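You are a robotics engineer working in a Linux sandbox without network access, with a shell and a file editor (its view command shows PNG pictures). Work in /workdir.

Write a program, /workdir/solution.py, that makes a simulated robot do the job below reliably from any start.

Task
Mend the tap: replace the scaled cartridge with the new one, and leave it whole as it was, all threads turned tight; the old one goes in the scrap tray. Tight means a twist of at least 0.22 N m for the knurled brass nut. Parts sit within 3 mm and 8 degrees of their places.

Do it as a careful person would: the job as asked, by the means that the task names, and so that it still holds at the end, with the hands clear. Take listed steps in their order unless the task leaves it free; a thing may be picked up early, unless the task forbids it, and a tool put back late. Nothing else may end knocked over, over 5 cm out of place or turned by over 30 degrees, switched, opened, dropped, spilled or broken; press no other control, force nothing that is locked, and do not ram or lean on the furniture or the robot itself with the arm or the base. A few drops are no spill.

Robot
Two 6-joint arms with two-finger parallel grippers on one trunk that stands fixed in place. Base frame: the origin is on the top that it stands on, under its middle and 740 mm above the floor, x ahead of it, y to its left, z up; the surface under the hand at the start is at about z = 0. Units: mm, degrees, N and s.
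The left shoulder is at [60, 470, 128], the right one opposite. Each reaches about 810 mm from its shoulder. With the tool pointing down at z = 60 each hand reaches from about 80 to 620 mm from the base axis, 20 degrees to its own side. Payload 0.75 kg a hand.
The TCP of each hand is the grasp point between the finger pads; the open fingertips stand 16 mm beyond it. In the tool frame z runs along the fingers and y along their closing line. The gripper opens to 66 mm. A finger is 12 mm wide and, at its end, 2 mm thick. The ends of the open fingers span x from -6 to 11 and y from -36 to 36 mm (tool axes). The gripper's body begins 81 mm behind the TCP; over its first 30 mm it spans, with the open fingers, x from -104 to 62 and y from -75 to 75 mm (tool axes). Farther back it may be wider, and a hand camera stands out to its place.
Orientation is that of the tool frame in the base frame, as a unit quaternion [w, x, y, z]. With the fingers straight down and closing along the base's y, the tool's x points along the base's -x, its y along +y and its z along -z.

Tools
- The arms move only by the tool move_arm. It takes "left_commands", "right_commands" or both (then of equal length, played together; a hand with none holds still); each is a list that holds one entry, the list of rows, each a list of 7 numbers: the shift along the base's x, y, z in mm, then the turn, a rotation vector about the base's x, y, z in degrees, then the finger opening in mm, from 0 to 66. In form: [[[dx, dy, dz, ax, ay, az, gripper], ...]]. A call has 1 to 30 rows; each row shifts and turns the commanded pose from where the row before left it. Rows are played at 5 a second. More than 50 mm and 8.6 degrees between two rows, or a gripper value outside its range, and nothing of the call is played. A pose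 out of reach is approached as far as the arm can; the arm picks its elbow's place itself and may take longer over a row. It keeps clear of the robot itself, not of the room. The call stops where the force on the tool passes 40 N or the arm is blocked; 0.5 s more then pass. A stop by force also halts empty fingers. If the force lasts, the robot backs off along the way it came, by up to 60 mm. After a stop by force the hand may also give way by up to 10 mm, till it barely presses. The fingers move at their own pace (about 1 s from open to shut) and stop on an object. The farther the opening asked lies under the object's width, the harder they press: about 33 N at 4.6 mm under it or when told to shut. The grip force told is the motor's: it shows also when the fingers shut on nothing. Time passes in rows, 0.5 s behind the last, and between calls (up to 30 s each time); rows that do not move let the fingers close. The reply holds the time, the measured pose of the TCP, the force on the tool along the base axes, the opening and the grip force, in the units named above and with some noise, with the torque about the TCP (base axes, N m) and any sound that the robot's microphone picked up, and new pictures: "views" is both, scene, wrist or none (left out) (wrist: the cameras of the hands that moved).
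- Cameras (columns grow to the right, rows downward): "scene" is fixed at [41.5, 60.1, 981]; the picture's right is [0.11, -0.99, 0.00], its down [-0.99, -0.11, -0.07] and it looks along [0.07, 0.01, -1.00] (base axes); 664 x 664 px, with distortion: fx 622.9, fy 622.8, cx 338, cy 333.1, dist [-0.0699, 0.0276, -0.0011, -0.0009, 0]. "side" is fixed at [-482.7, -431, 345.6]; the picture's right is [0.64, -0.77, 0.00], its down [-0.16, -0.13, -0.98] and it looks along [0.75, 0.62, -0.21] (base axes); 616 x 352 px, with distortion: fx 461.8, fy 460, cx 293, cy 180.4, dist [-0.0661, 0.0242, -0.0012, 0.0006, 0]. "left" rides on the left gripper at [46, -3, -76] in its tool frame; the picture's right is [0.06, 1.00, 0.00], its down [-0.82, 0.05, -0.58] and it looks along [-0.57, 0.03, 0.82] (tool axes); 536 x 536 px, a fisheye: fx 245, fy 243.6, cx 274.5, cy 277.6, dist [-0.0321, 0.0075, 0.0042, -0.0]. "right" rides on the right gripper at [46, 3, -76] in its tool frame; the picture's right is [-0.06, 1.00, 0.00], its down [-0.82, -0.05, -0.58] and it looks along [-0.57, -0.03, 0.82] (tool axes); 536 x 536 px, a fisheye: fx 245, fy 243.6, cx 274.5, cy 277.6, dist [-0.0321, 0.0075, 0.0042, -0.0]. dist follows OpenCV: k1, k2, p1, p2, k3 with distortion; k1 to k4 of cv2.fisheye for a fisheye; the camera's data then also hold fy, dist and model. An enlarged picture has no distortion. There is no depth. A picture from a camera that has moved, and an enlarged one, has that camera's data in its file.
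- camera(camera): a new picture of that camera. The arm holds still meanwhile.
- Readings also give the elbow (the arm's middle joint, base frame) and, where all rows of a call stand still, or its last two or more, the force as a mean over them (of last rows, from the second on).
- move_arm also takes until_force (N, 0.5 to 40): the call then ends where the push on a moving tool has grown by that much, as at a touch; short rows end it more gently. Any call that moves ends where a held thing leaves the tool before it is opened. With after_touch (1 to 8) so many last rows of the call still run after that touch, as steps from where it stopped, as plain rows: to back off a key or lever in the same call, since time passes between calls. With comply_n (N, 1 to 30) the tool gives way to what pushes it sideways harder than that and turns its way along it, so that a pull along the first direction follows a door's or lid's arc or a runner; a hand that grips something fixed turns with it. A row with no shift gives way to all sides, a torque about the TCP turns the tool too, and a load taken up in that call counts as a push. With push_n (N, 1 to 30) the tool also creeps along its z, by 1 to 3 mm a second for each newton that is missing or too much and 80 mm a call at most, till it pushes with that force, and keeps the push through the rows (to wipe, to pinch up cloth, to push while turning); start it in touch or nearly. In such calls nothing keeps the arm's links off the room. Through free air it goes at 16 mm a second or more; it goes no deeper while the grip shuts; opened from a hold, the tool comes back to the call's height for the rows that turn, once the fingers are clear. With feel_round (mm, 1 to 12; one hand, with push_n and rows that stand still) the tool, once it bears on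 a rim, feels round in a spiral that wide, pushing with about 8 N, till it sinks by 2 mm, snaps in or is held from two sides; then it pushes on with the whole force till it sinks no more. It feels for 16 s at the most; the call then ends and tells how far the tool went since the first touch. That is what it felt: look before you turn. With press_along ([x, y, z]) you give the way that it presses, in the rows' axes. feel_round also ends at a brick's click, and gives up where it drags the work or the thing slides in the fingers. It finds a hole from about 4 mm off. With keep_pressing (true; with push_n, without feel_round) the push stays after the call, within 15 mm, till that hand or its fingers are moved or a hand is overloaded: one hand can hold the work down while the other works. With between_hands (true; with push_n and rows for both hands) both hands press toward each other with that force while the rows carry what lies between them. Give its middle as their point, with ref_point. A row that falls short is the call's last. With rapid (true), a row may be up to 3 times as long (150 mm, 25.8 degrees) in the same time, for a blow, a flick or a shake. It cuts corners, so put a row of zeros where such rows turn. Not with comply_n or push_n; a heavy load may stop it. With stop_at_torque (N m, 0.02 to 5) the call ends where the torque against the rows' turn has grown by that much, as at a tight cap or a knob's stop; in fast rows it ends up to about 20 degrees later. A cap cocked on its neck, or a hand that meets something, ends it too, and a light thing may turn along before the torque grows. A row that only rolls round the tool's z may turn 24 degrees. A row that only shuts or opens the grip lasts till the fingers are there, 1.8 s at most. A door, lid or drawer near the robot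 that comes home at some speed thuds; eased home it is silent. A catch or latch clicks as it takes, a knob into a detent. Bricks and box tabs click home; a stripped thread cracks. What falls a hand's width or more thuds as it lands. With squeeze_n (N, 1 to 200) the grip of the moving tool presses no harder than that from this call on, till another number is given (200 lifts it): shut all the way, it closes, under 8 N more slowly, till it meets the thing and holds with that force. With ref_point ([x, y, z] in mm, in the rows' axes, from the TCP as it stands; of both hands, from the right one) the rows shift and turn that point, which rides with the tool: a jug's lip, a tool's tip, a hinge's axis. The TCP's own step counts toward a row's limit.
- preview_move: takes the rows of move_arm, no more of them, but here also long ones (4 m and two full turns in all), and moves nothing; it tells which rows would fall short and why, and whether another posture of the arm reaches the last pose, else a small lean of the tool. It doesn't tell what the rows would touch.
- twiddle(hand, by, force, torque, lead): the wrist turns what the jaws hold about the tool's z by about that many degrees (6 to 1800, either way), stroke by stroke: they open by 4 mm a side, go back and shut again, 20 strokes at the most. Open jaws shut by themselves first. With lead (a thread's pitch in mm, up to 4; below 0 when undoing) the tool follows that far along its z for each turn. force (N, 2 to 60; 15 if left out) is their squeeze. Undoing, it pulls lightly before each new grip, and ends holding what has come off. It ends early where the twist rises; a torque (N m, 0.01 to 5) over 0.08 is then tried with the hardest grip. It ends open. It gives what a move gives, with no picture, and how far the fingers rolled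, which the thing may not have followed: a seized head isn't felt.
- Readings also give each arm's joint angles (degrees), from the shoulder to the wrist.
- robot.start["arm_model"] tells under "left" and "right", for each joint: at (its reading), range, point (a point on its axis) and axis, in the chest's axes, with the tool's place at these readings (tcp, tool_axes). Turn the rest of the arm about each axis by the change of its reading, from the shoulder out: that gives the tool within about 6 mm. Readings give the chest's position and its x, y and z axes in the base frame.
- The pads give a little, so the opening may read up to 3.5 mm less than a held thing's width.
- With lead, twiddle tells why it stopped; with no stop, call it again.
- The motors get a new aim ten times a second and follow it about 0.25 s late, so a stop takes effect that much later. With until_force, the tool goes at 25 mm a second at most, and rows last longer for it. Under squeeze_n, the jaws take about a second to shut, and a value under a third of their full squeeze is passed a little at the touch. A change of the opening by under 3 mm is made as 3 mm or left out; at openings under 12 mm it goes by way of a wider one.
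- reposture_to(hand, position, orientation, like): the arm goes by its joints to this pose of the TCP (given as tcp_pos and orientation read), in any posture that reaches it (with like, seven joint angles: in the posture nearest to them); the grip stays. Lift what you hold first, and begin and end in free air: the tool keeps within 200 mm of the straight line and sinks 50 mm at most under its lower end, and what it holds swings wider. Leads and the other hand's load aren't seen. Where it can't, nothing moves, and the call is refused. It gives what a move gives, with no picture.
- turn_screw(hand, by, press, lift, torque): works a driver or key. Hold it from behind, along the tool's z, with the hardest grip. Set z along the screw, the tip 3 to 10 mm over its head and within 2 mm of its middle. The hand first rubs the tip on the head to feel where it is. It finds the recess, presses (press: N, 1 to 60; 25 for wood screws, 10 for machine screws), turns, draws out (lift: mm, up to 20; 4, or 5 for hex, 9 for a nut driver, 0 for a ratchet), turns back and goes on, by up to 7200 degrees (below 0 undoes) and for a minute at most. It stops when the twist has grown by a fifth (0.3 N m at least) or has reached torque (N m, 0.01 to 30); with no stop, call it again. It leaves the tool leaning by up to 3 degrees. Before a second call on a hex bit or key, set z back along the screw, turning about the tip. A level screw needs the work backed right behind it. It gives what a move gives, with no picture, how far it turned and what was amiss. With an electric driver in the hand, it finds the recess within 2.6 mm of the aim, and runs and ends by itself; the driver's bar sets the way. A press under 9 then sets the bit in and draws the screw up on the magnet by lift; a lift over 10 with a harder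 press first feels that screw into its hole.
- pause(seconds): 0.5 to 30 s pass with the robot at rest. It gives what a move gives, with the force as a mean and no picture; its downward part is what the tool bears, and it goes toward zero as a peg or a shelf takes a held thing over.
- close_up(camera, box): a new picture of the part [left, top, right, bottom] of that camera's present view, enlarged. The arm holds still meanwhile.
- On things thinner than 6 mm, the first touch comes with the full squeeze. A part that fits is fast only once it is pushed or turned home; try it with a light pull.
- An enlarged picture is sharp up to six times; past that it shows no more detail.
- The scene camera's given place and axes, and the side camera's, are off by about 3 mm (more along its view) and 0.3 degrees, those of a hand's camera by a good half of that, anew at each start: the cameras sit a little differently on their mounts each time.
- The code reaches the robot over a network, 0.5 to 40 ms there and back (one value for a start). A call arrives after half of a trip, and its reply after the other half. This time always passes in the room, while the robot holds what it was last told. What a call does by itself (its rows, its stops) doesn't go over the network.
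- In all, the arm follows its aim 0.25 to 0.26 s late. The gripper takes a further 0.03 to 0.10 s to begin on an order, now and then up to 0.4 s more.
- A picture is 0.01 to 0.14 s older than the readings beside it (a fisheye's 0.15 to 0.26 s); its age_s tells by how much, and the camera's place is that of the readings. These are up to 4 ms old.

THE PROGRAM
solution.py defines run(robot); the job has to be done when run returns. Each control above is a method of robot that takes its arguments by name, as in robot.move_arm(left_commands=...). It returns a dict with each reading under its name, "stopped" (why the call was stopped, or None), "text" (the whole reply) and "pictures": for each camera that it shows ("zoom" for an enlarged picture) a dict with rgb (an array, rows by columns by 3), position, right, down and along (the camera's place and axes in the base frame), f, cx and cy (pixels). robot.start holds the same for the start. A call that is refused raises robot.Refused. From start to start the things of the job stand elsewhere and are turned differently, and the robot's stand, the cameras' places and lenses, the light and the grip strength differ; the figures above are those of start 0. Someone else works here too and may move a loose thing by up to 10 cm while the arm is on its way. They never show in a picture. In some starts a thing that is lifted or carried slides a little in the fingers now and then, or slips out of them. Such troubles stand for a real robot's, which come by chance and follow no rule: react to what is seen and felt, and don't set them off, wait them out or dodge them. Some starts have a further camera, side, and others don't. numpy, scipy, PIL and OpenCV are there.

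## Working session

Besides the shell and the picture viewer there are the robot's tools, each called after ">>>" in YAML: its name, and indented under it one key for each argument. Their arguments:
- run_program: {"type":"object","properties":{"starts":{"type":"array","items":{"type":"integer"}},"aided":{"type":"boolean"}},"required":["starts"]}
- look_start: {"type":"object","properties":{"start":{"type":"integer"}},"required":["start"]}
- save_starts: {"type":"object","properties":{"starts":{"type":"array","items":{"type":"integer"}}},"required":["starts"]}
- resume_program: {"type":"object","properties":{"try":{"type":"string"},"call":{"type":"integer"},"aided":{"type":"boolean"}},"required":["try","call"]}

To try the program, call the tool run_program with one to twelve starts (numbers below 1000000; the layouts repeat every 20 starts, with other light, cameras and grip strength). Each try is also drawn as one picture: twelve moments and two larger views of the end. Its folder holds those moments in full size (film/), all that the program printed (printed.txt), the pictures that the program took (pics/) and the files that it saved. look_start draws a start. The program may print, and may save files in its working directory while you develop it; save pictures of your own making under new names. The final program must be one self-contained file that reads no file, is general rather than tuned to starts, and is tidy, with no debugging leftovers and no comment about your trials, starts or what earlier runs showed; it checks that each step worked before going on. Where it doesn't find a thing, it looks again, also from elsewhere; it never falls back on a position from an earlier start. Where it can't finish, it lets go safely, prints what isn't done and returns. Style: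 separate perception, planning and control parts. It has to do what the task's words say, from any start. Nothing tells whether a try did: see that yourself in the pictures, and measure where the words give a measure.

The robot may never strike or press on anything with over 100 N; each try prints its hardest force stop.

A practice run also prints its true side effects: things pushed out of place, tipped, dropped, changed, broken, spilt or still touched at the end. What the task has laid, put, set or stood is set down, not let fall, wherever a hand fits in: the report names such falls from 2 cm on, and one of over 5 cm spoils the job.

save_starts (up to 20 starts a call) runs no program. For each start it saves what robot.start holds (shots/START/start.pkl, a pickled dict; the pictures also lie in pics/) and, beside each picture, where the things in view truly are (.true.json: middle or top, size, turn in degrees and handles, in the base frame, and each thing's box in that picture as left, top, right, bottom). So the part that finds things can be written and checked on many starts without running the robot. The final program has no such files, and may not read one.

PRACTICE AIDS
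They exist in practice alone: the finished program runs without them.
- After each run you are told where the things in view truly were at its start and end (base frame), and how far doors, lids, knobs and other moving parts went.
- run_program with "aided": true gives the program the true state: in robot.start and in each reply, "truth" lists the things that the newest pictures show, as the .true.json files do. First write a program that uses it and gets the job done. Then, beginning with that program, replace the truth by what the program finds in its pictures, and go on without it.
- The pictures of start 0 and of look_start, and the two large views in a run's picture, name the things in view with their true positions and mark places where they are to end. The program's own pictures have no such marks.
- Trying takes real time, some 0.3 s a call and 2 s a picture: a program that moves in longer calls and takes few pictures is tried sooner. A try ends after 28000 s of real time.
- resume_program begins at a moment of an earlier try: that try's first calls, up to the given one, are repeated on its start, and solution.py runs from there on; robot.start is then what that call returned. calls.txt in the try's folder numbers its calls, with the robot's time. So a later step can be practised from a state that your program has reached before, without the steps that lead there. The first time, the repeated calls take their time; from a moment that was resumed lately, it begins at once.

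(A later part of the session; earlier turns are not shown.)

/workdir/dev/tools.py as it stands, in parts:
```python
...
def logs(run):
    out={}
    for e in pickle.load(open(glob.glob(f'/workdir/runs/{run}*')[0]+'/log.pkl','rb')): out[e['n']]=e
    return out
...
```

>>> run_program:
  starts: [216,217,218,219,220,221,222,223,224,225,226,227]

```text
start 216: the program ran to its end; ended at 647 s after 417 calls; force stops 0; side effects: none; picture: runs/070_start216/film.png
truly, at the start (base frame, mm): cartridge middle [332.0, -26.0, 43.0], turned -69.0 degrees; chrome dome cover middle [271.0, 50.0, 87.0], turned -180.0 degrees; chrome tap lever middle [271.0, 82.0, 135.0], turned -180.0 degrees; scrap tray top [190.0, -223.0, 4.0], turned -89.0 degrees; scrap tray middle [190.0, -223.0, 15.0], turned -89.0 degrees; tap leaflet middle [655.0, 32.0, 133.0], turned -86.0 degrees
truly, at the end (base frame, mm): cartridge middle [271.0, 49.0, 91.0], turned -180.0 degrees; chrome dome cover middle [271.0, 50.0, 87.0], turned 179.0 degrees; chrome tap lever middle [271.0, 82.0, 135.0], turned -179.0 degrees; scaled cartridge middle [189.0, -229.0, 47.0], turned 150.0 degrees; scrap tray top [190.0, -223.0, 4.0], turned -89.0 degrees; scrap tray middle [190.0, -223.0, 15.0], turned -89.0 degrees
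The tap is mended.

start 217: the program ran to its end; ended at 608 s after 367 calls; force stops 0; side effects: none; picture: runs/070_start217/film.png
truly, at the start (base frame, mm): cartridge middle [45.0, 216.0, 43.0], turned 125.0 degrees; chrome dome cover middle [121.0, 100.0, 87.0], turned -180.0 degrees; chrome tap lever middle [121.0, 132.0, 135.0], turned 180.0 degrees; scrap tray top [46.0, -159.0, 4.0], turned -62.0 degrees; tap leaflet middle [501.0, 192.0, 133.0], turned -85.0 degrees
truly, at the end (base frame, mm): cartridge middle [121.0, 99.0, 91.0], turned 180.0 degrees; chrome dome cover middle [121.0, 100.0, 87.0], turned -176.0 degrees; chrome tap lever middle [122.0, 132.0, 135.0], turned 179.0 degrees; scaled cartridge middle [45.0, -160.0, 47.0], turned 179.0 degrees; scrap tray top [46.0, -159.0, 4.0], turned -62.0 degrees; tap leaflet middle [501.0, 192.0, 133.0], turned -85.0 degrees
The tap is mended.

start 218: the program ran to its end; ended at 602 s after 389 calls; force stops 0; side effects: none; picture: runs/070_start218/film.png
truly, at the start (base frame, mm): cartridge middle [284.0, 207.0, 43.0], turned 99.0 degrees; chrome dome cover middle [221.0, 50.0, 87.0], turned -180.0 degrees; chrome tap lever middle [221.0, 82.0, 135.0], turned 180.0 degrees; scrap tray top [186.0, -234.0, 4.0], turned -67.0 degrees; scrap tray middle [186.0, -234.0, 15.0], turned -67.0 degrees; tap leaflet middle [575.0, 178.0, 133.0], turned -78.0 degrees
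truly, at the end (base frame, mm): cartridge middle [221.0, 49.0, 91.0], turned 179.0 degrees; chrome dome cover middle [221.0, 50.0, 87.0], turned 179.0 degrees; chrome tap lever middle [221.0, 82.0, 135.0], turned 179.0 degrees; scaled cartridge middle [181.0, -240.0, 47.0], turned 151.0 degrees; scrap tray top [186.0, -234.0, 4.0], turned -67.0 degrees; scrap tray middle [186.0, -234.0, 15.0], turned -67.0 degrees
The tap is mended.

start 219: the program ran to its end; ended at 650 s after 399 calls; force stops 0; side effects: none; picture: runs/070_start219/film.png
truly, at the start (base frame, mm): cartridge middle [330.0, 35.0, 43.0], turned 45.0 degrees; chrome dome cover middle [221.0, 100.0, 87.0], turned -180.0 degrees; chrome tap lever middle [221.0, 132.0, 135.0], turned 180.0 degrees; scrap tray top [274.0, -94.0, 4.0], turned 179.0 degrees; tap leaflet middle [528.0, 119.0, 133.0], turned -108.0 degrees
truly, at the end (base frame, mm): cartridge middle [221.0, 99.0, 91.0], turned 180.0 degrees; chrome dome cover middle [221.0, 100.0, 87.0], turned -180.0 degrees; chrome tap lever middle [221.0, 132.0, 135.0], turned 179.0 degrees; scaled cartridge middle [277.0, -96.0, 47.0], turned 150.0 degrees; scrap tray top [274.0, -94.0, 4.0], turned 179.0 degrees
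  the lever has shifted in the fingers
The tap is mended.

start 220: the program ran to its end; ended at 730 s after 461 calls; force stops 0; side effects: none; picture: runs/070_start220/film.png
truly, at the start (base frame, mm): cartridge middle [201.0, -24.0, 43.0], turned 81.0 degrees; chrome dome cover middle [121.0, 50.0, 87.0], turned -180.0 degrees; chrome tap lever middle [121.0, 82.0, 135.0], turned -180.0 degrees; scrap tray top [183.0, -117.0, 4.0], turned -2.0 degrees; tap leaflet middle [416.0, 16.0, 133.0], turned -100.0 degrees; scrap tray middle [183.0, -117.0, 15.0], turned -2.0 degrees
truly, at the end (base frame, mm): cartridge middle [121.0, 49.0, 91.0], turned 179.0 degrees; chrome dome cover middle [121.0, 50.0, 87.0], turned -179.0 degrees; chrome tap lever middle [121.0, 82.0, 135.0], turned 179.0 degrees; scaled cartridge middle [184.0, -120.0, 47.0], turned 159.0 degrees; scrap tray top [183.0, -117.0, 4.0], turned -2.0 degrees
  the new cartridge has shifted in the fingers
  the nut has shifted in the fingers
  the lever has shifted in the fingers
The tap is mended.

start 221: the program ran to its end; ended at 572 s after 344 calls; force stops 0; side effects: none; picture: runs/070_start221/film.png
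truly, at the start (base frame, mm): cartridge middle [251.0, -23.0, 43.0], turned 18.0 degrees; chrome dome cover middle [121.0, 0.0, 87.0], turned -180.0 degrees; chrome tap lever middle [121.0, 32.0, 135.0], turned 180.0 degrees; scrap tray top [68.0, -247.0, 4.0], turned -55.0 degrees; tap leaflet middle [428.0, 90.0, 133.0], turned -96.0 degrees; scrap tray middle [68.0, -247.0, 15.0], turned -55.0 degrees
truly, at the end (base frame, mm): cartridge middle [121.0, -1.0, 91.0], turned 179.0 degrees; chrome dome cover middle [121.0, 0.0, 87.0], turned -178.0 degrees; chrome tap lever middle [121.0, 32.0, 135.0], turned 179.0 degrees; scaled cartridge middle [66.0, -248.0, 47.0], turned -180.0 degrees; scrap tray top [68.0, -247.0, 4.0], turned -55.0 degrees; scrap tray middle [68.0, -247.0, 15.0], turned -55.0 degrees
The tap is mended.

start 222: the program ran to its end; ended at 642 s after 406 calls; force stops 0; side effects: none; picture: runs/070_start222/film.png
truly, at the start (base frame, mm): cartridge middle [120.0, -122.0, 43.0], turned -86.0 degrees; chrome dome cover middle [271.0, 50.0, 87.0], turned -180.0 degrees; chrome tap lever middle [271.0, 82.0, 135.0], turned 180.0 degrees; scrap tray top [248.0, -272.0, 4.0], turned -91.0 degrees; scrap tray middle [248.0, -272.0, 15.0], turned -91.0 degrees; tap leaflet middle [577.0, 22.0, 133.0], turned -102.0 degrees
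truly, at the end (base frame, mm): cartridge middle [271.0, 49.0, 91.0], turned 180.0 degrees; chrome dome cover middle [271.0, 50.0, 87.0], turned 179.0 degrees; chrome tap lever middle [271.0, 82.0, 135.0], turned 179.0 degrees; scaled cartridge middle [246.0, -273.0, 47.0], turned 141.0 degrees; scrap tray top [248.0, -272.0, 4.0], turned -91.0 degrees; scrap tray middle [248.0, -272.0, 15.0], turned -91.0 degrees
The tap is mended.

start 223: the program ran to its end; ended at 617 s after 385 calls; force stops 0; side effects: none; picture: runs/070_start223/film.png
truly, at the start (base frame, mm): cartridge middle [189.0, -22.0, 43.0], turned 65.0 degrees; chrome dome cover middle [221.0, 100.0, 87.0], turned -180.0 degrees; chrome tap lever middle [221.0, 132.0, 135.0], turned 180.0 degrees; scrap tray top [258.0, -172.0, 4.0], turned -111.0 degrees; tap leaflet middle [522.0, 313.0, 133.0], turned -108.0 degrees; scrap tray middle [258.0, -172.0, 15.0], turned -111.0 degrees
truly, at the end (base frame, mm): cartridge middle [221.0, 99.0, 91.0], turned 179.0 degrees; chrome dome cover middle [221.0, 100.0, 87.0], turned 178.0 degrees; chrome tap lever middle [221.0, 132.0, 135.0], turned -180.0 degrees; scaled cartridge middle [256.0, -177.0, 47.0], turned 149.0 degrees; scrap tray top [258.0, -172.0, 4.0], turned -111.0 degrees; tap leaflet middle [522.0, 313.0, 133.0], turned -108.0 degrees; scrap tray middle [258.0, -172.0, 15.0], turned -111.0 degrees
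The tap is mended.

start 224: the program ran to its end; ended at 685 s after 410 calls; force stops 0; side effects: none; picture: runs/070_start224/film.png
truly, at the start (base frame, mm): cartridge middle [280.0, -47.0, 43.0], turned -145.0 degrees; chrome dome cover middle [221.0, 50.0, 87.0], turned -180.0 degrees; chrome tap lever middle [221.0, 82.0, 135.0], turned -180.0 degrees; scrap tray top [211.0, -273.0, 4.0], turned -92.0 degrees; tap leaflet middle [439.0, 258.0, 133.0], turned -83.0 degrees; scrap tray middle [211.0, -273.0, 15.0], turned -92.0 degrees
truly, at the end (base frame, mm): cartridge middle [221.0, 49.0, 91.0], turned -179.0 degrees; chrome dome cover middle [221.0, 50.0, 87.0], turned 177.0 degrees; chrome tap lever middle [220.0, 82.0, 135.0], turned -179.0 degrees; scaled cartridge middle [212.0, -274.0, 47.0], turned 141.0 degrees; scrap tray top [211.0, -273.0, 4.0], turned -92.0 degrees; tap leaflet middle [439.0, 258.0, 133.0], turned -83.0 degrees; scrap tray middle [211.0, -273.0, 15.0], turned -92.0 degrees
  the ring does not stand where it was
The tap is mended.

start 225: the program ran to its end; ended at 595 s after 362 calls; force stops 0; side effects: none; picture: runs/070_start225/film.png
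truly, at the start (base frame, mm): cartridge middle [119.0, -29.0, 43.0], turned -45.0 degrees; chrome dome cover middle [271.0, 100.0, 87.0], turned -180.0 degrees; chrome tap lever middle [271.0, 132.0, 135.0], turned -180.0 degrees; scrap tray top [377.0, -146.0, 4.0], turned -125.0 degrees; tap leaflet middle [487.0, 310.0, 133.0], turned -99.0 degrees; scrap tray middle [377.0, -146.0, 15.0], turned -125.0 degrees
truly, at the end (base frame, mm): cartridge middle [271.0, 99.0, 91.0], turned 179.0 degrees; chrome dome cover middle [271.0, 100.0, 87.0], turned 180.0 degrees; chrome tap lever middle [270.0, 132.0, 135.0], turned -179.0 degrees; scaled cartridge middle [375.0, -148.0, 47.0], turned 139.0 degrees; scrap tray top [377.0, -146.0, 4.0], turned -125.0 degrees; tap leaflet middle [487.0, 310.0, 133.0], turned -99.0 degrees
The tap is mended.

start 226: the program ran to its end; ended at 608 s after 371 calls; force stops 0; side effects: none; picture: runs/070_start226/film.png
truly, at the start (base frame, mm): cartridge middle [158.0, -1.0, 43.0], turned -128.0 degrees; chrome dome cover middle [121.0, 100.0, 87.0], turned -180.0 degrees; chrome tap lever middle [121.0, 132.0, 135.0], turned 180.0 degrees; scrap tray top [123.0, -162.0, 4.0], turned -89.0 degrees; tap leaflet middle [460.0, 332.0, 133.0], turned -69.0 degrees
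truly, at the end (base frame, mm): cartridge middle [121.0, 99.0, 91.0], turned 178.0 degrees; chrome dome cover middle [121.0, 100.0, 87.0], turned -178.0 degrees; chrome tap lever middle [121.0, 132.0, 135.0], turned -180.0 degrees; scaled cartridge middle [121.0, -163.0, 47.0], turned 170.0 degrees; scrap tray top [123.0, -162.0, 4.0], turned -89.0 degrees; tap leaflet middle [460.0, 332.0, 133.0], turned -69.0 degrees
The tap is mended.

start 227: the program ran to its end; ended at 608 s after 372 calls; force stops 0; side effects: none; picture: runs/070_start227/film.png
truly, at the start (base frame, mm): cartridge middle [194.0, -145.0, 43.0], turned 36.0 degrees; chrome dome cover middle [221.0, 0.0, 87.0], turned -180.0 degrees; chrome tap lever middle [221.0, 32.0, 135.0], turned 180.0 degrees; scrap tray top [224.0, -308.0, 4.0], turned -108.0 degrees; tap leaflet middle [441.0, 103.0, 133.0], turned -108.0 degrees; scrap tray middle [224.0, -308.0, 15.0], turned -108.0 degrees
truly, at the end (base frame, mm): cartridge middle [221.0, -1.0, 91.0], turned 179.0 degrees; chrome dome cover middle [221.0, 0.0, 87.0], turned 175.0 degrees; chrome tap lever middle [222.0, 32.0, 135.0], turned 179.0 degrees; scaled cartridge middle [221.0, -308.0, 47.0], turned 140.0 degrees; scrap tray top [224.0, -308.0, 4.0], turned -108.0 degrees; scrap tray middle [224.0, -308.0, 15.0], turned -108.0 degrees
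The tap is mended.
```

```bash
cd /workdir; cat runs/070_start220/printed.txt | head -60; grep -n "see_load\|shifted" runs/070_start220/log.txt | head -40; grep -n "see_load\|shifted" runs/070_start219/log.txt | head -40; cat dev/dr.py; cat build.py
```

```text
  the new cartridge has shifted in the fingers
  the nut has shifted in the fingers
  the lever has shifted in the fingers
The tap is mended.
185:  the new cartridge has shifted in the fingers
263:  the nut has shifted in the fingers
373:  the lever has shifted in the fingers
283:  the lever has shifted in the fingers
from tools import *
def drops(pat='037'):
    out=[]
    for d in sorted(glob.glob(f'/workdir/runs/{pat}*')):
        for e in pickle.load(open(d+'/drops.pkl','rb')):
            e['run']=d.split('start')[-1]; out.append(e)
    return out
def vw(d): return view_of({'view':d})
def bgr(v,g=.75): return (255*(v.rgb[...,::-1]/255.)**g).astype(np.uint8)
import sys,glob
s=''.join(open(f).read() for f in sorted(glob.glob('/workdir/src/*.py'))).rstrip('\n')+'\n'
open('/workdir/dev/sol.py','w').write(s)
a=sys.argv[1:]
if a:
    res=(glob.glob(f'/workdir/runs/{a[1]}*')[0]+'/replies.pkl',int(a[2])) if len(a)>2 else None
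    s+=f'\n\n_RESUME={res!r}\n'+''.join(open(f'/workdir/dev/{t}.py').read() for t in a[0].split('+'))
open('/workdir/solution.py','w').write(s)
```

View /workdir/runs/070_start220/film.png

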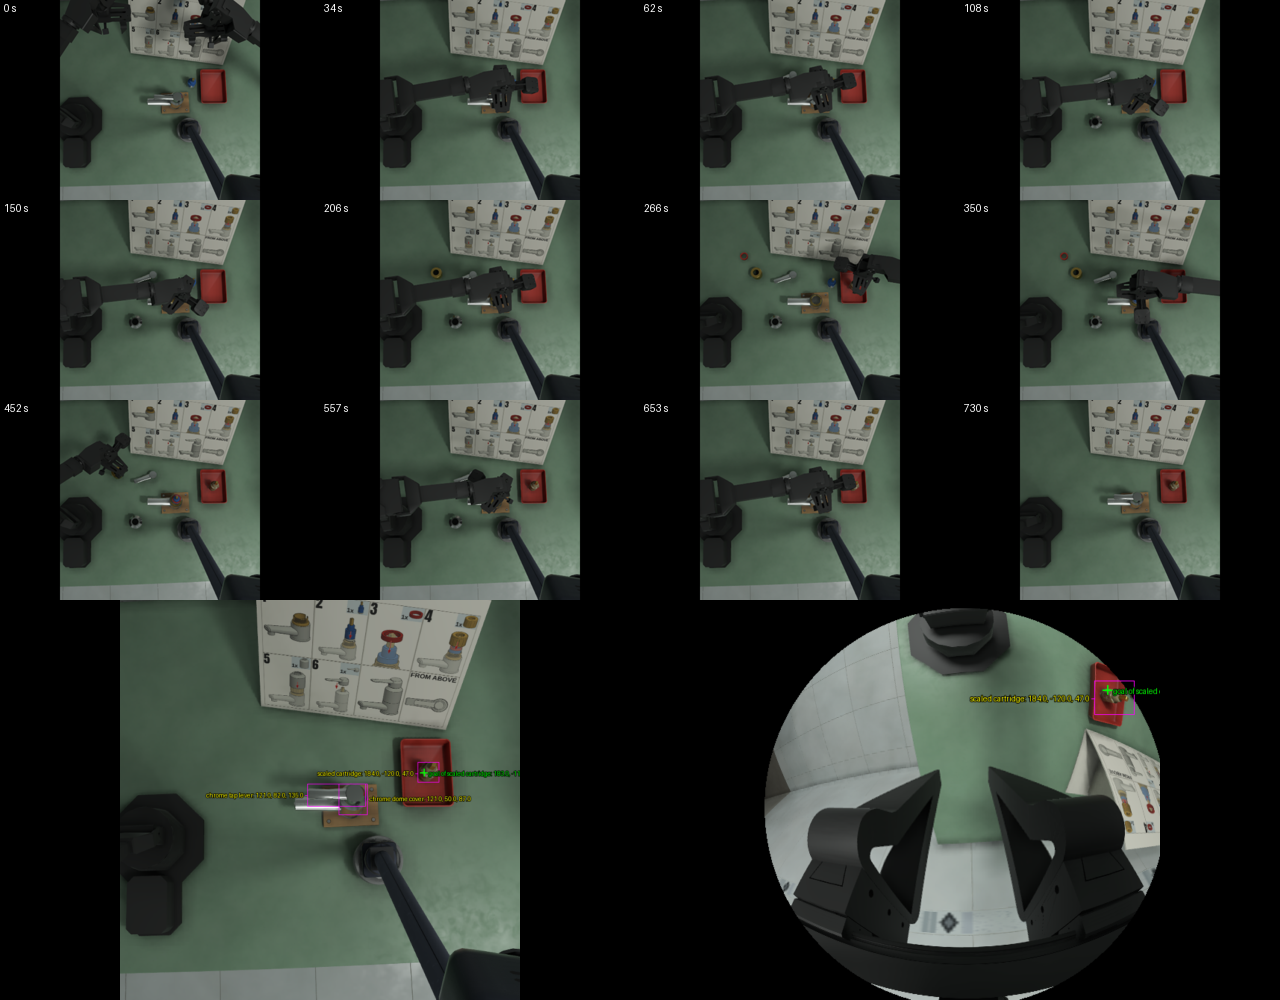

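```bash
cd /workdir; sed -n '175,192p;255,268p;365,378p' runs/070_start220/log.txt | cut -c1-200; echo; sed -n '275,290p' runs/070_start219/log.txt | cut -c1-200; cat dev/tools.py | head -80; cat dev/c10.py
```

```text
   #101 t276 match new cartridge s0.64 [199.1 -20.6  -1.4] y-9.7 t0.5 d[ 0.6  0.8 -1.4  0.3 -0.3 20.3]
   lug -99
   #102 t280 search new cartridge (None,25) s0.78 [199.1 -22.   -1.4] y-0.0 t0.0
   #103 t280 match new cartridge s0.68 [198.8 -21.3  -1.1] y-99.5 t0.4 d[-0.6 -0.4  0.3  0.3  0.2 -0.6]
   #104 t280 match new cartridge s0.68 [198.7 -21.3  -1.3] y-99.1 t0.3 d[ -0.7  -0.1   0.1   0.3   0.2 -30.2]
   #105 t280 match new cartridge s0.51 [198.8 -21.8  -1.5] y-125.3 t0.7 d[ 0.1 -0.3 -0.2  0.6 -0.3  3.6]
    c181 settle x4 [199.5 -20.7 119.3] y-10 o32.0 M0.02 miss [-0.7 -0.6 -0.4 -0.2 -0.   0.1]
    c183 settle x1 [199.3 -22.2  79.8] y-10 o32.0 M-0.01 miss [-0.5  0.9  0.1 -0.4  0.   0.2]
    c184 set_fingers[0.0] x1 [199.8 -22.7  79.2] y-10 o8.0 M0.05 under [200.1 -22.5  -1.8]
   #106 t295 match new cartridge s0.75 [114.9  49.8  90.7] y1.8 t0.8 d[ 0.8 -2.5 -9.9  0.4 -0.   0.4]
  the new cartridge has shifted in the fingers
    c188 set_fingers[0.0] x1 [116.3  54.  181.8] y91 o8.0 M-0.04 under [116.1  50.8  90.9]
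   #107 t298 search scrap tray (radial,130) s0.23 [ 117.7 -132.     0. ] y56.0 t0.0
   #108 t303 match new cartridge s0.71 [  38.5 -121.9   29.4] y-9.3 t1.0 d[ 0.1  0.1 -0.2  0.  -0.1  0.1]
    c196 touch_down x3 [  39.4 -114.9   89.5] y80 o8.0 M-0.02 under [  40.  -116.7   -1.6]
    c198 set_fingers[28.0] x1 [  39.8 -117.6   89.4] y80 o28.1 M-0.06 under [  40.5 -120.5   -1.6]
   #109 t314 search new cartridge (None,25) s0.78 [  38.6 -120.9    0. ] y-0.0 t0.0
   #110 t314 match new cartridge s0.67 [  39.3 -119.2   -1.8] y-8.9 t0.4 d[ 0.4  1.8 -1.8  0.4 -0.1  0.2]
   #151 t424 match nut s0.77 [114.5  52.3 134.3] y-117.1 t0.9 d[  6.2  -1.4   3.1  -2.6 -15.8   0. ]
   #152 t424 match nut s0.77 [114.5  52.3 134.3] y-117.1 t0.9 d[-6.4  0.8  3.2  2.6 13.7 -0. ]
   #153 t424 match nut s0.77 [114.5  52.3 134.2] y-117.1 t0.9 d[ 6.8 -1.5  2.3 -0.  -1.   0. ]
   #154 t424 match nut s0.76 [114.5  52.3 134.2] y-117.2 t0.9 d[ 12.8  -2.6   4.8  -2.7 -15.8  -0. ]
   #155 t424 match nut s0.34 [114.1  51.9 133.5] y-117.2 t7.7 d[ 0.5 -0.4  0.5  1.1  7.  -0. ]
   #156 t424 match nut s0.39 [114.5  52.4 135.4] y-117.1 t3.8 d[-7.2  0.9  3.5  0.4  3.6  0. ]
   #157 t424 match nut s0.20 [113.9  51.8 128.8] y-117.5 t14.4 d[ 1.6 -0.7 -3.8  0.1 -0.8 -0. ]
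   #158 t424 match nut s0.22 [106.2  40.  134.7] y-117.1 t9.5 d[ 1.3  0.3  1.6  1.4  5.1 -0. ]
  the nut has shifted in the fingers
    c275 set_fingers[0.0] x1 [114.5  51.  173. ] y53 o45.6 M0.03 under [114.2  51.4 134.3]
   #159 t429 search scrap tray (radial,130) s0.57 [ 158.  -117.3    0. ] y176.0 t0.0
   #160 t434 match nut s0.82 [260.8 299.8  34.1] y-69.9 t1.9 d[-0.   0.1 -0.1  0.   0.  -0. ]
    c283 touch_down x3 [259.7 296.6  38.3] y100 o45.6 M-0.06 under [259.7 297.1  -0.6]
    c285 set_fingers[65.6] x1 [259.3 296.8  38.4] y100 o65.6 M0.03 under [259.1 297.3  -0.4]
   #195 t666 match lever s0.66 [114.3  43.7 148.1] y0.0 t19.6 d[ 0.4 -3.6  8.5 -4.5 -0.   0.3]
   #196 t666 match lever s0.35 [113.5  55.5 136.8] y0.3 t9.1 d[-0.5  0.6 -2.4 -6.   1.9  0.5]
   #197 t666 match lever s0.45 [114.7  44.6 141.6] y0.4 t0.3 d[0.8 2.  3.3 0.4 0.1 0.7]
   #198 t666 match lever s0.67 [114.4  46.1 148.4] y0.9 t15.2 d[ 0.4  5.4 11.3 -0.1 -0.1  1.2]
   #199 t666 match lever s0.37 [114.7  46.1 141.6] y0.8 t7.2 d[ 0.7 -0.4  2.8 -7.7 -0.2  1.1]
   #200 t666 match lever s0.29 [114.   53.3 141.8] y0.1 t0.7 d[-0.  -3.4  3.5 -0.5  0.4  0.4]
   #201 t666 match lever s0.29 [113.9  51.7 143.1] y0.3 t12.7 d[-0.1 -1.3  4.   2.4  0.1  0.6]
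   #202 t666 match lever s0.34 [113.7  55.4 138. ] y0.6 t8.1 d[-0.3 -5.9  0.6 -6.9  1.6  0.8]
  the lever has shifted in the fingers
    c419 set_fingers[0.0] x1 [114.4  48.8 170.1] y-90 o37.2 M0.05 under [114.8  45.2 148.3]
   #203 t670 search scrap tray (radial,130) s0.42 [ 180.  -139.3    0. ] y-0.0 t0.0
   #204 t674 match lever s0.72 [240.9 139.2  25.1] y20.0 t15.5 d[-0.1 -0.3 -0.2 -0.7  0.4 -1. ]
    c426 touch_down x2 [242.8 134.7  22.8] y-70 o37.2 M-0.06 under [242.6 136.6   0.6]
    c428 set_fingers[57.2] x1 [242.7 135.1  22.8] y-70 o57.1 M-0.02 under [242.5 137.    0.5]

   #115 t574 match lever s0.27 [214.8  92.  140.7] y-0.7 t17.4 d[-1.  -0.3  4.2 -3.3  0.9 -0.3]
   #116 t574 match lever s0.34 [217.2 101.  138.9] y0.5 t20.4 d[ 1.3  1.1  2.   4.5 -0.1  1. ]
   #117 t574 match lever s0.31 [215.6  87.1 142.9] y-0.9 t0.8 d[-0.2 -1.6  7.  -0.2 -0.7 -0.4]
   #118 t574 match lever s0.26 [215.5  90.  136.5] y1.3 t14.5 d[-0.3  5.6  1.5 -0.4  0.6  1.7]
   #119 t574 match lever s0.32 [215.8  99.9 137.7] y-1.3 t22.2 d[-0.1  6.4 -0.6  6.3  0.3 -0.6]
   #120 t574 match lever s0.31 [215.5 104.7 140.3] y-2.4 t7.0 d[-0.5  1.9  4.2  6.1  0.1 -1.8]
   #121 t574 match lever s0.24 [216.5  99.4 139.8] y1.7 t16.3 d[ 0.6  0.4  3.4 -2.2  0.1  2. ]
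   #122 t574 match lever s0.37 [216.7 114.  136.7] y-1.7 t22.0 d[ 0.7  6.2 -1.8  6.1 -0.9 -1.1]
  the lever has shifted in the fingers
    c355 set_fingers[0.0] x1 [215.2  96.  168.2] y-90 o38.9 M-0.01 under [215.1  96.3 150.2]
   #123 t579 search scrap tray (radial,130) s0.56 [246. -99.   0.] y-0.0 t0.0
   #124 t583 match lever s0.31 [341.  180.8  16.6] y21.4 t0.9 d[-0.7  1.5 -5.4 -0.5 -0.6  1.9]
   #125 t583 match lever s0.31 [341.  180.8  16.6] y21.4 t0.9 d[-0.7  1.5 -5.4 -0.5 -0.6  1.9]
   #126 t583 match lever s0.39 [341.9 178.   22.1] y22.2 t20.5 d[-0.8  3.3  0.5 -5.8 -0.5  2.6]
   #127 t583 match lever s0.24 [339.7 188.3  20. ] y21.2 t18.5 d[ 0.6  3.6 -3.7  3.1  0.   1.5]
   #128 t583 match lever s0.17 [343.  176.6  22. ] y21.1 t1.5 d[-0.2  3.9  0.   0.7 -0.8  1.6]
import sys,os,pickle,glob,json; sys.path.insert(0,'/workdir'); sys.path.insert(0,'/workdir/dev')
from sol import *
import sol,mont
np.set_printoptions(precision=2,suppress=True,linewidth=190)
def overlay(view,items,S=1,gamma=.75):
    im=(255*(view.rgb[...,::-1]/255.)**gamma).astype(np.uint8); im=cv2.resize(im,None,fx=S,fy=S,interpolation=cv2.INTER_CUBIC)
    for k,it in enumerate(items):
        shape,placed=it[:2]; hid=it[2] if len(it)>2 else ()
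        tc=inverse(view.pose)@placed; P=shape.outline(inverse(tc)[:3,3],[(o,inverse(w)@placed) for o,w in hid])[0]; L=carry(tc,P); L=L[view.shows(L)]
        for u in view.pixels(L): cv2.circle(im,tuple(np.round(((u+.5)*S-.5)*8).astype(int).tolist()),8,[(255,0,255),(0,255,255),(255,255,0)][k%3],-1,cv2.LINE_AA,3)
    return im
def save(ims,cols,size,labels=None,f='b'):
    p=f'/workdir/view/{f}.png'
    if os.path.exists(p): os.remove(p)
    mont.montage(ims,p,cols,size,labels or ['']*len(ims))
def rtool(r,s):
    M=pose(r[s+'_tcp_pos']); M[:3,:3]=Rotation.from_quat(np.roll(r[s+'_orientation'],-1)).as_matrix(); return M
def gfit(build,p0,sig,rounds=((12,(6,4,3,2)),(6,(3,2,1.5)),(3,(1.5,1,1)),(3,(1,.7,.7))),init=None):
    """build(p) -> [(view, shape, placed, hiders)]"""
    p0=np.array(p0,float); p=p0.copy() if init is None else init.copy(); info=np.diag(1/np.array(sig,float)**2)
    for reach,widths in rounds:
        items=build(p); var=[build(p+1e-3*e) for e in np.eye(len(p))]; rows=[]; own=[]
        for i,(v,sh,pl,hid) in enumerate(items):
            tc=inverse(v.pose)@pl; eye=inverse(tc)[:3,3]
            P,Tn,O,cue=Shape(sh.edges).outline(eye); V=sh.outline(eye,[(o,inverse(w)@pl) for o,w in hid])[0]
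            g=np.repeat(np.arange(len(sh.edges)),[len(e.trace(eye)[0]) for e in sh.edges])
            vis=set(map(tuple,V)); ok=np.array([tuple(x) in vis for x in P])&v.shows(carry(tc,P))
            if ok.sum()<3: continue
            f=lambda X:v.pixels(carry(tc,X[ok])); uv=f(P); n=(f(P+.01*Tn)-uv)[:,::-1]*[-1,1]; n/=np.linalg.norm(n,axis=1)[:,None]+1e-12
            n[((f(P+.01*O)-uv)*n).sum(1)<0]*=-1; A=np.zeros((len(uv),len(p)))
            for k,it in enumerate(var):
                v2,s2,p2,_=it[i]
                if np.array_equal(p2,pl) and s2.edges==sh.edges: continue
                t2=inverse(v.pose)@p2; P2=np.concatenate([e.trace(eye)[0] for e in s2.edges]); A[:,k]=((v.pixels(carry(t2,P2[ok]))-uv)*n).sum(1)/1e-3
            rows.append((A,*edges_across(v,uv,n,cue[ok],np.full(len(uv),float(reach))),g[ok],np.full(len(uv),i)))
        A,pos,st,g,vi=[np.concatenate(x) for x in zip(*rows)]; x=np.zeros(len(p))
        for sg in np.repeat(widths,2):
            l=st*np.exp(-.5*((pos-(A@x)[:,None])/sg)**2); w=l/(l.sum(-1,keepdims=True)+.15)/max(sg,1)**2
            H=A.T@(A*w.sum(1)[:,None])+info; x=np.linalg.solve(H,A.T@(w*pos).sum(1)-info@(p-p0))
        p+=x
    s=l.max(1)
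    print('edge support',np.array([s[g==k].mean() if (g==k).any() else -1 for k in range(g.max()+1)])); print('view support',np.array([s[vi==k].mean() for k in np.unique(vi)]))
    return p,np.sqrt(np.diag(np.linalg.inv(H)))
def logs(run):
    out={}
    for e in pickle.load(open(glob.glob(f'/workdir/runs/{run}*')[0]+'/log.pkl','rb')): out[e['n']]=e
    return out
def view_of(e):
    v=View.__new__(View); v.__dict__.update(e['view']); v.rgb=cv2.imdecode(e['view']['rgb'],1); return v
def crop(im,v,P,half,S=1):
    u=np.clip(v.pixels(carry(inverse(v.pose),P))*S,0,im.shape[0]).astype(int); h=int(half*S); im=cv2.copyMakeBorder(im,h,h,h,h,0); return im[u[1]:u[1]+2*h,u[0]:u[0]+2*h]
SHAPES={p.name:p.shape for p in vars(sol).values() if isinstance(p,Part)}; SHAPES['BOARD']=BOARD
PARTS={p.name:p for p in vars(sol).values() if isinstance(p,Thing)}
def hiders_of(e): return [(SHAPES[n],p) for n,p in e['hiders']]
def truth_of(e,name=None):
    name=name or e['name']; key={'new cartridge':'cartridge','scaled cartridge':'scaled','dome cover':'dome'}.get(name,name)
    for t in e['truth'] or []:
        if 'centre' in t and (t['name']==key if key=='cartridge' else key in t['name']): return t
def refit(entries,shape,p0,sig,half=110,cols=4,zsig=.5,mid=15):
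    V=[]
    for e in entries:
        v=view_of(e); t=truth_of(e); g=e['pose'].copy(); hand=e['by']=='see_load'; hid=hiders_of(e)
        if not hand: g=levelled(g)
        g[2,3]=t['foot_top_z'][0]+(.3 if hand else 0)
        cov=spread(1.5,1.5,1,1.5,1.5,1.5) if hand else spread(1.5,1.5,zsig,.3,.3,1.5)
        m=match(v,shape(p0),g,cov,hid); V.append((v,g,cov,hid,m.pose))
    n=len(p0); init=np.r_[p0,np.concatenate([six(inverse(x[1])@x[4]) for x in V])]
    build=lambda p:[(v,shape(p),g@from_six(p[n+6*k:n+6*k+6]),hid) for k,(v,g,c,hid,_) in enumerate(V)]
    p,sd=gfit(build,np.r_[p0,np.zeros(6*len(V))],np.r_[sig,np.concatenate([np.sqrt(np.diag(v[2])) for v in V])],((8,(5,4,3,2)),(5,(3,2,1.5)),(3,(1.5,1,1)),(3,(1,.7,.7))),init)
    print(p[:n],sd[:n]); print(p[n:].reshape(-1,6))
    return [crop(overlay(v,[(s,m,h)],2),v,carry(m,[0,0,mid]),half,2) for v,s,m,h in build(p)]
def matches(runs,name): return [e for r in runs for e in logs(r).values() if e['kind']=='match' and e['name']==name]
from dr import *
E=pickle.load(open('/tmp/lever.pkl','rb'))
ids=[70,72,74,77,120,121,137,147,151,68,118,135,109,111]
def shape(p):
    r0,z1,r1,z2,r2,za,wa,ha,zb,wb,hb,ye,zm,wm,hm=p[:15]
    prof=[(0,r0),(z1,r1),(z2,r2)]
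    edges=[Rim(r,z,count=30) for z,r in prof]+[wall(r0,1,z1-1,count=8,top_radius=r1)]
    edges+=[Rod((0,21,za),(0,50,zm),(wa,ha),(wm,hm),count=12),Rod((0,52,zm+(zb-zm)/16),(0,82,zb),(wm,hm),(wb,hb),count=12),Line((-5,ye,zb),(5,ye,zb),(0,1,0),count=4)]
    return Shape(edges,[lathe([0,z1,z2],[r0,r1,r2]),bar(8,12,84,19,.18,2.5)])
p0=np.array([19.5,22,18,27.7,16,22.9,9.8,4.8,34,9,2.6,84,28.2,9.4,3.7]); sig=[1,3,1,2,2,3,1,2,3,1,2,2,3,1,2]
V=[([vw(v) for v in E[i]['views']],E[i]['pose']) for i in ids]; n=len(p0)
def build(p):
    s=shape(p); return [(v,s,g@from_six(p[n+12*k:n+12*k+6])@pose(p[n+12*k+6:n+12*k+9]*(j-.5)*2),()) for k,(vs,g) in enumerate(V) for j,v in enumerate(vs)]
p,sd=gfit(build,np.r_[p0,np.zeros(12*len(V))],np.r_[sig,np.tile([3,3,3,4,8,4,1,1,1,1,1,1],len(V))],((14,(8,6,4,3)),(10,(6,4,3,2)),(6,(3,2,1.5)),(3,(1.5,1,1)),(3,(1,.7,.7))))
print(p[:n],sd[:n])
B=build(p); save([crop(overlay(v,[(s,m)],2),v,carry(m,[0,28,15]),125,2) for v,s,m,h in B[:18:2]+B[18::4]],4,300)
```

```bash
cd /workdir; sed -n '255,276p;290,330p' runs/070_start219/log.txt | cut -c1-200; cd dev; cat > /tmp/a.py <<'E'
from dr import *
L=logs('070_start219')
ims=[]
for n in sorted(L):
    e=L[n]
    if e['kind']=='match' and e['name']=='lever' and e['by'] in('see_load','best_match','match') and n>90:
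        pass
print([ (n,L[n]['kind'],L[n]['name'],L[n]['by'],round(L[n].get('support',0),2)) for n in sorted(L) if n>88][:70])
E
python /tmp/a.py 2>&1 || (cp /tmp/a.py a.py; python a.py)
```

```text
   #95 t574 match lever s0.47 [215.   93.6 149. ] y-3.3 t3.6 d[-0.8 -2.1 -0.9  2.6 -1.  -2.8]
   #96 t574 match lever s0.47 [215.   93.6 149. ] y-3.3 t3.6 d[-0.8 -2.1 -0.9  2.6 -1.  -2.8]
   #97 t574 match lever s0.48 [215.   94.  152.6] y-4.6 t7.6 d[-0.9  2.5  2.7  6.6 -0.9 -4.2]
   #98 t574 match lever s0.33 [216.   98.  152.3] y-1.5 t17.9 d[ 0.1 -1.7  2.3  2.   1.1 -0.8]
   #99 t574 match lever s0.45 [214.7  92.7 147.2] y-2.4 t7.8 d[-1.2  4.  -2.7  6.8  0.7 -1.8]
   #100 t574 match lever s0.27 [214.4  88.7 149.1] y-1.9 t13.0 d[-1.4  4.9 -0.1  1.1  0.6 -1.4]
   #101 t574 match lever s0.45 [214.7  89.8 143.6] y-2.1 t12.7 d[-1.1 -5.3 -5.7 -3.3  0.9 -1.5]
   #102 t574 match lever s0.36 [215.2 104.7 147.4] y-3.4 t3.3 d[-0.7  2.  -2.7  2.4 -0.4 -2.9]
   #103 t574 match lever s0.36 [216.9 103.  151.2] y-0.7 t12.0 d[ 0.9  4.7  1.8  2.1 -0.  -0.3]
   #104 t574 match lever s0.35 [215.6 109.4 150.7] y0.6 t16.9 d[-0.4  2.  -0.6  1.  -0.4  1.2]
   #105 t574 match lever s0.44 [214.7  94.  149.6] y-2.8 t2.7 d[-1.1 -1.7  6.6  1.7  0.5 -2.3]
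   #106 t574 match lever s0.28 [215.9  93.7 141.4] y-0.6 t14.6 d[ 0.1  3.1 -1.4 -0.5 -0.9 -0.1]
   #107 t574 match lever s0.37 [217.8 102.6 140.9] y1.1 t17.3 d[ 1.9  1.4 -3.3  1.4 -0.6  1.6]
   #108 t574 match lever s0.45 [214.9  92.5 146.8] y-2.5 t8.6 d[-0.9  3.8  3.9  7.7 -0.2 -2. ]
   #109 t574 match lever s0.30 [215.1  86.6 145.9] y-0.5 t10.9 d[-0.7  1.8  3.1  3.2  0.3 -0. ]
   #110 t574 match lever s0.47 [215.2  92.9 147.3] y-3.1 t8.4 d[-0.6  0.6  3.8 -7.6 -2.  -2.4]
   #111 t574 match lever s0.35 [215.9 103.8 146.1] y-1.9 t3.9 d[-0.1  1.1  3.   2.9  0.5 -1.4]
   #112 t574 match lever s0.27 [215.6  95.8 142.1] y-1.2 t11.2 d[-0.3 -1.8 -2.   2.9 -0.5 -0.8]
   #113 t574 match lever s0.44 [214.8 108.3 145.1] y-4.1 t10.4 d[-1.1  1.3  1.1 -5.5 -0.8 -3.5]
   #114 t574 match lever s0.25 [215.   96.9 137.8] y-1.6 t2.3 d[-0.8  1.   1.9  1.3  0.3 -1.1]
   #115 t574 match lever s0.27 [214.8  92.  140.7] y-0.7 t17.4 d[-1.  -0.3  4.2 -3.3  0.9 -0.3]
   #116 t574 match lever s0.34 [217.2 101.  138.9] y0.5 t20.4 d[ 1.3  1.1  2.   4.5 -0.1  1. ]
   #128 t583 match lever s0.17 [343.  176.6  22. ] y21.1 t1.5 d[-0.2  3.9  0.   0.7 -0.8  1.6]
   #129 t583 match lever s0.17 [345.4 168.4  19.1] y23.2 t16.3 d[-0.8  0.9 -3.3 -1.6 -0.2  3.6]
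   #130 t583 match lever s0.15 [342.5 177.3  26.5] y18.9 t19.2 d[-0.4  1.1  3.7  3.9  0.3 -0.7]
   #131 t583 match lever s0.42 [340.  186.2  19.3] y22.5 t3.6 d[ 0.1 -0.  -2.7 -3.9  0.4  3. ]
   #132 t583 match lever s0.56 [342.5 177.7  14.2] y19.1 t17.0 d[-0.3 -2.  -9.1 -2.3 -0.5 -0.3]
   #133 t583 match lever s0.30 [337.8 190.6  21.1] y20.5 t11.8 d[-0.4 -0.2 -1.5 -3.5  0.1  0.9]
   #134 t583 match lever s0.43 [342.1 179.4  11. ] y23.0 t6.2 d[-0.2 -0.2 -3.9 -6.5 -0.3  3.5]
   #135 t583 match lever s0.70 [343.3 175.4  14.4] y24.4 t22.0 d[-0.4  0.6 -1.  -7.4 -0.1  4.6]
   #136 t583 match lever s0.30 [338.5 186.6  14. ] y20.2 t17.2 d[-1.1  2.7 -2.4  1.9 -0.1  0.6]
   #137 t583 match lever s0.30 [343.3 176.1   9.6] y22.3 t2.4 d[-0.2  3.3 -5.3  2.  -0.5  2.7]
   #138 t583 match lever s0.30 [343.8 172.5  13.2] y23.9 t17.1 d[-0.9  4.9 -1.1 -2.5 -0.3  4.2]
   #139 t583 match lever s0.28 [342.3 178.3   9.8] y20.7 t16.4 d[-0.4 -0.5 -5.8  1.  -0.6  1. ]
   #140 t583 match lever s0.44 [340.4 186.   19.1] y22.7 t4.1 d[ 0.5 -0.4  4.1 -4.4 -0.2  3.2]
   #141 t583 match lever s0.64 [342.7 177.3  14.2] y23.7 t17.7 d[-0.2 -4.2 -2.5 -3.1 -0.6  4.1]
   #142 t583 match lever s0.28 [337.3 190.7  18.6] y20.3 t10.9 d[-0.9  1.2  2.7 -4.4  0.3  0.7]
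   #143 t583 match lever s0.47 [341.4 179.9  13.2] y23.0 t11.6 d[ -0.6   0.5   5.3 -11.9   0.4   3.4]
   #144 t583 match lever s0.67 [342.9 176.3  14.3] y24.9 t20.0 d[-0.4 -0.2  5.9 -5.3 -0.1  5.1]
   #145 t583 match lever s0.33 [340.8 183.6   9.7] y21.6 t12.1 d[ 0.  -0.1  1.2 -3.3 -0.7  2. ]
   #146 t583 match lever s0.38 [343.6 176.5   5.7] y23.5 t3.0 d[ 0.3  3.6 -2.3 -3.  -1.3  4. ]
   #147 t583 match lever s0.36 [344.4 173.1   8. ] y24.4 t16.8 d[-0.1  4.7  0.8 -2.1 -1.2  4.7]
   #148 t583 match lever s0.31 [340.8 179.4   6.1] y20.9 t15.7 d[-1.4  1.8 -3.1  0.4  1.2  1.3]
   #149 t583 match lever s0.39 [339.9 183.8  10.1] y22.4 t2.1 d[-0.8 -2.3  2.1 -2.4  0.4  2.8]
   #150 t583 match lever s0.55 [342.7 177.6  14.2] y20.6 t17.2 d[-0.2 -5.7  4.3 -2.5 -0.8  1.1]
   #151 t583 match lever s0.33 [337.4 194.2  11.8] y22.6 t15.2 d[ 0.4  4.4  2.1 -0.1 -0.1  2.9]
    c362 touch_down x2 [341.8 174.   27.6] y-70 o38.9 M-0.03 under [339.3 179.2   2.4]
    c364 set_fingers[58.9] x1 [341.7 174.   27.6] y-70 o58.8 M-0.02 under [339.2 179.2   2.3]
   #152 t595 search lever (None,25) s0.94 [339.3 176.3   0. ] y28.0 t0.0
   #153 t595 match lever s0.71 [339.6 175.8   0.9] y26.5 t0.2 d[-0.  -0.6  0.9 -0.2  0.1 -1.5]
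   #154 t597 search lever (None,25) s0.94 [339.6 175.8   0.9] y28.0 t0.0
   #155 t597 match lever s0.73 [339.9 175.8   0.6] y26.3 t0.4 d[ 0.2 -0.2 -0.2 -0.4 -0.1 -1.7]
    c369 settle x0 [339.7 178.1  72.2] y-64 o61.8 M-0.09 miss [ 0.1 -2.3 -0.5  0.1  0.2 -0.1]
    c374 settle x4 [340.7 176.2  17.4] y-64 o61.8 M-0.01 miss [-0.8 -0.4  1.2  0.2  0.2  0.2]
    c375 set_fingers[0.0] x1 [340.3 176.1  17.6] y-64 o36.3 M-0.03 under [340.4 176.   -0.4]
   #156 t610 match lever s0.80 [215.2  95.7 155.1] y0.3 t0.5 d[-0.7  1.5  1.5  0.3 -0.3  1.2]
   #157 t610 match tap s0.73 [214.2  94.5   0.6] y-0.5 t0.1 d[ 0.  -0.1  0.6 -0.1  0.  -0. ]
   cal [-0.7 -0.4  0.1  4.   0.6  1.9] [1.  1.3 0.4] [-0.8 -0.2 -0.2] [214.2  94.4   0. ] y-0.5 t0.0 res [-0.1 -0.  -0.5] 0.6
    c381 settle x3 [214.7  92.6 163.7] y-92 o36.3 M-0.06 miss [ 0.2  0.3  0.9  0.2 -0.1  0.6]
    c384 settle x3 [215.7  93.5 153.2] y-92 o36.3 M-0.08 miss [-0.8 -0.5  0.3 -0.  -0.2  0.1]
    c386 touch_down x2 [214.7  94.2 148.1] y-92 o36.3 M-0.03 under [213.8  95.7 131.5]
    c387 stir x1 [214.6  94.1 134.6] y-91 o36.3 M0.03 under [213.7  95.7 118.1]
    c389 touch_down x2 [214.7  93.9 134.4] y-91 o36.3 M-0.01 under [213.8  95.5 117.9]
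Traceback (most recent call last):
  File "/tmp/a.py", line 1, in <module>
    from dr import *
ModuleNotFoundError: No module named 'dr'Traceback (most recent call last):
  File "/workdir/dev/a.py", line 8, in <module>
    print([ (n,L[n]['kind'],L[n]['name'],L[n]['by'],round(L[n].get('support',0),2)) for n in sorted(L) if n>88][:70])
                                         ~~~~^^^^^^
KeyError: 'by'
```

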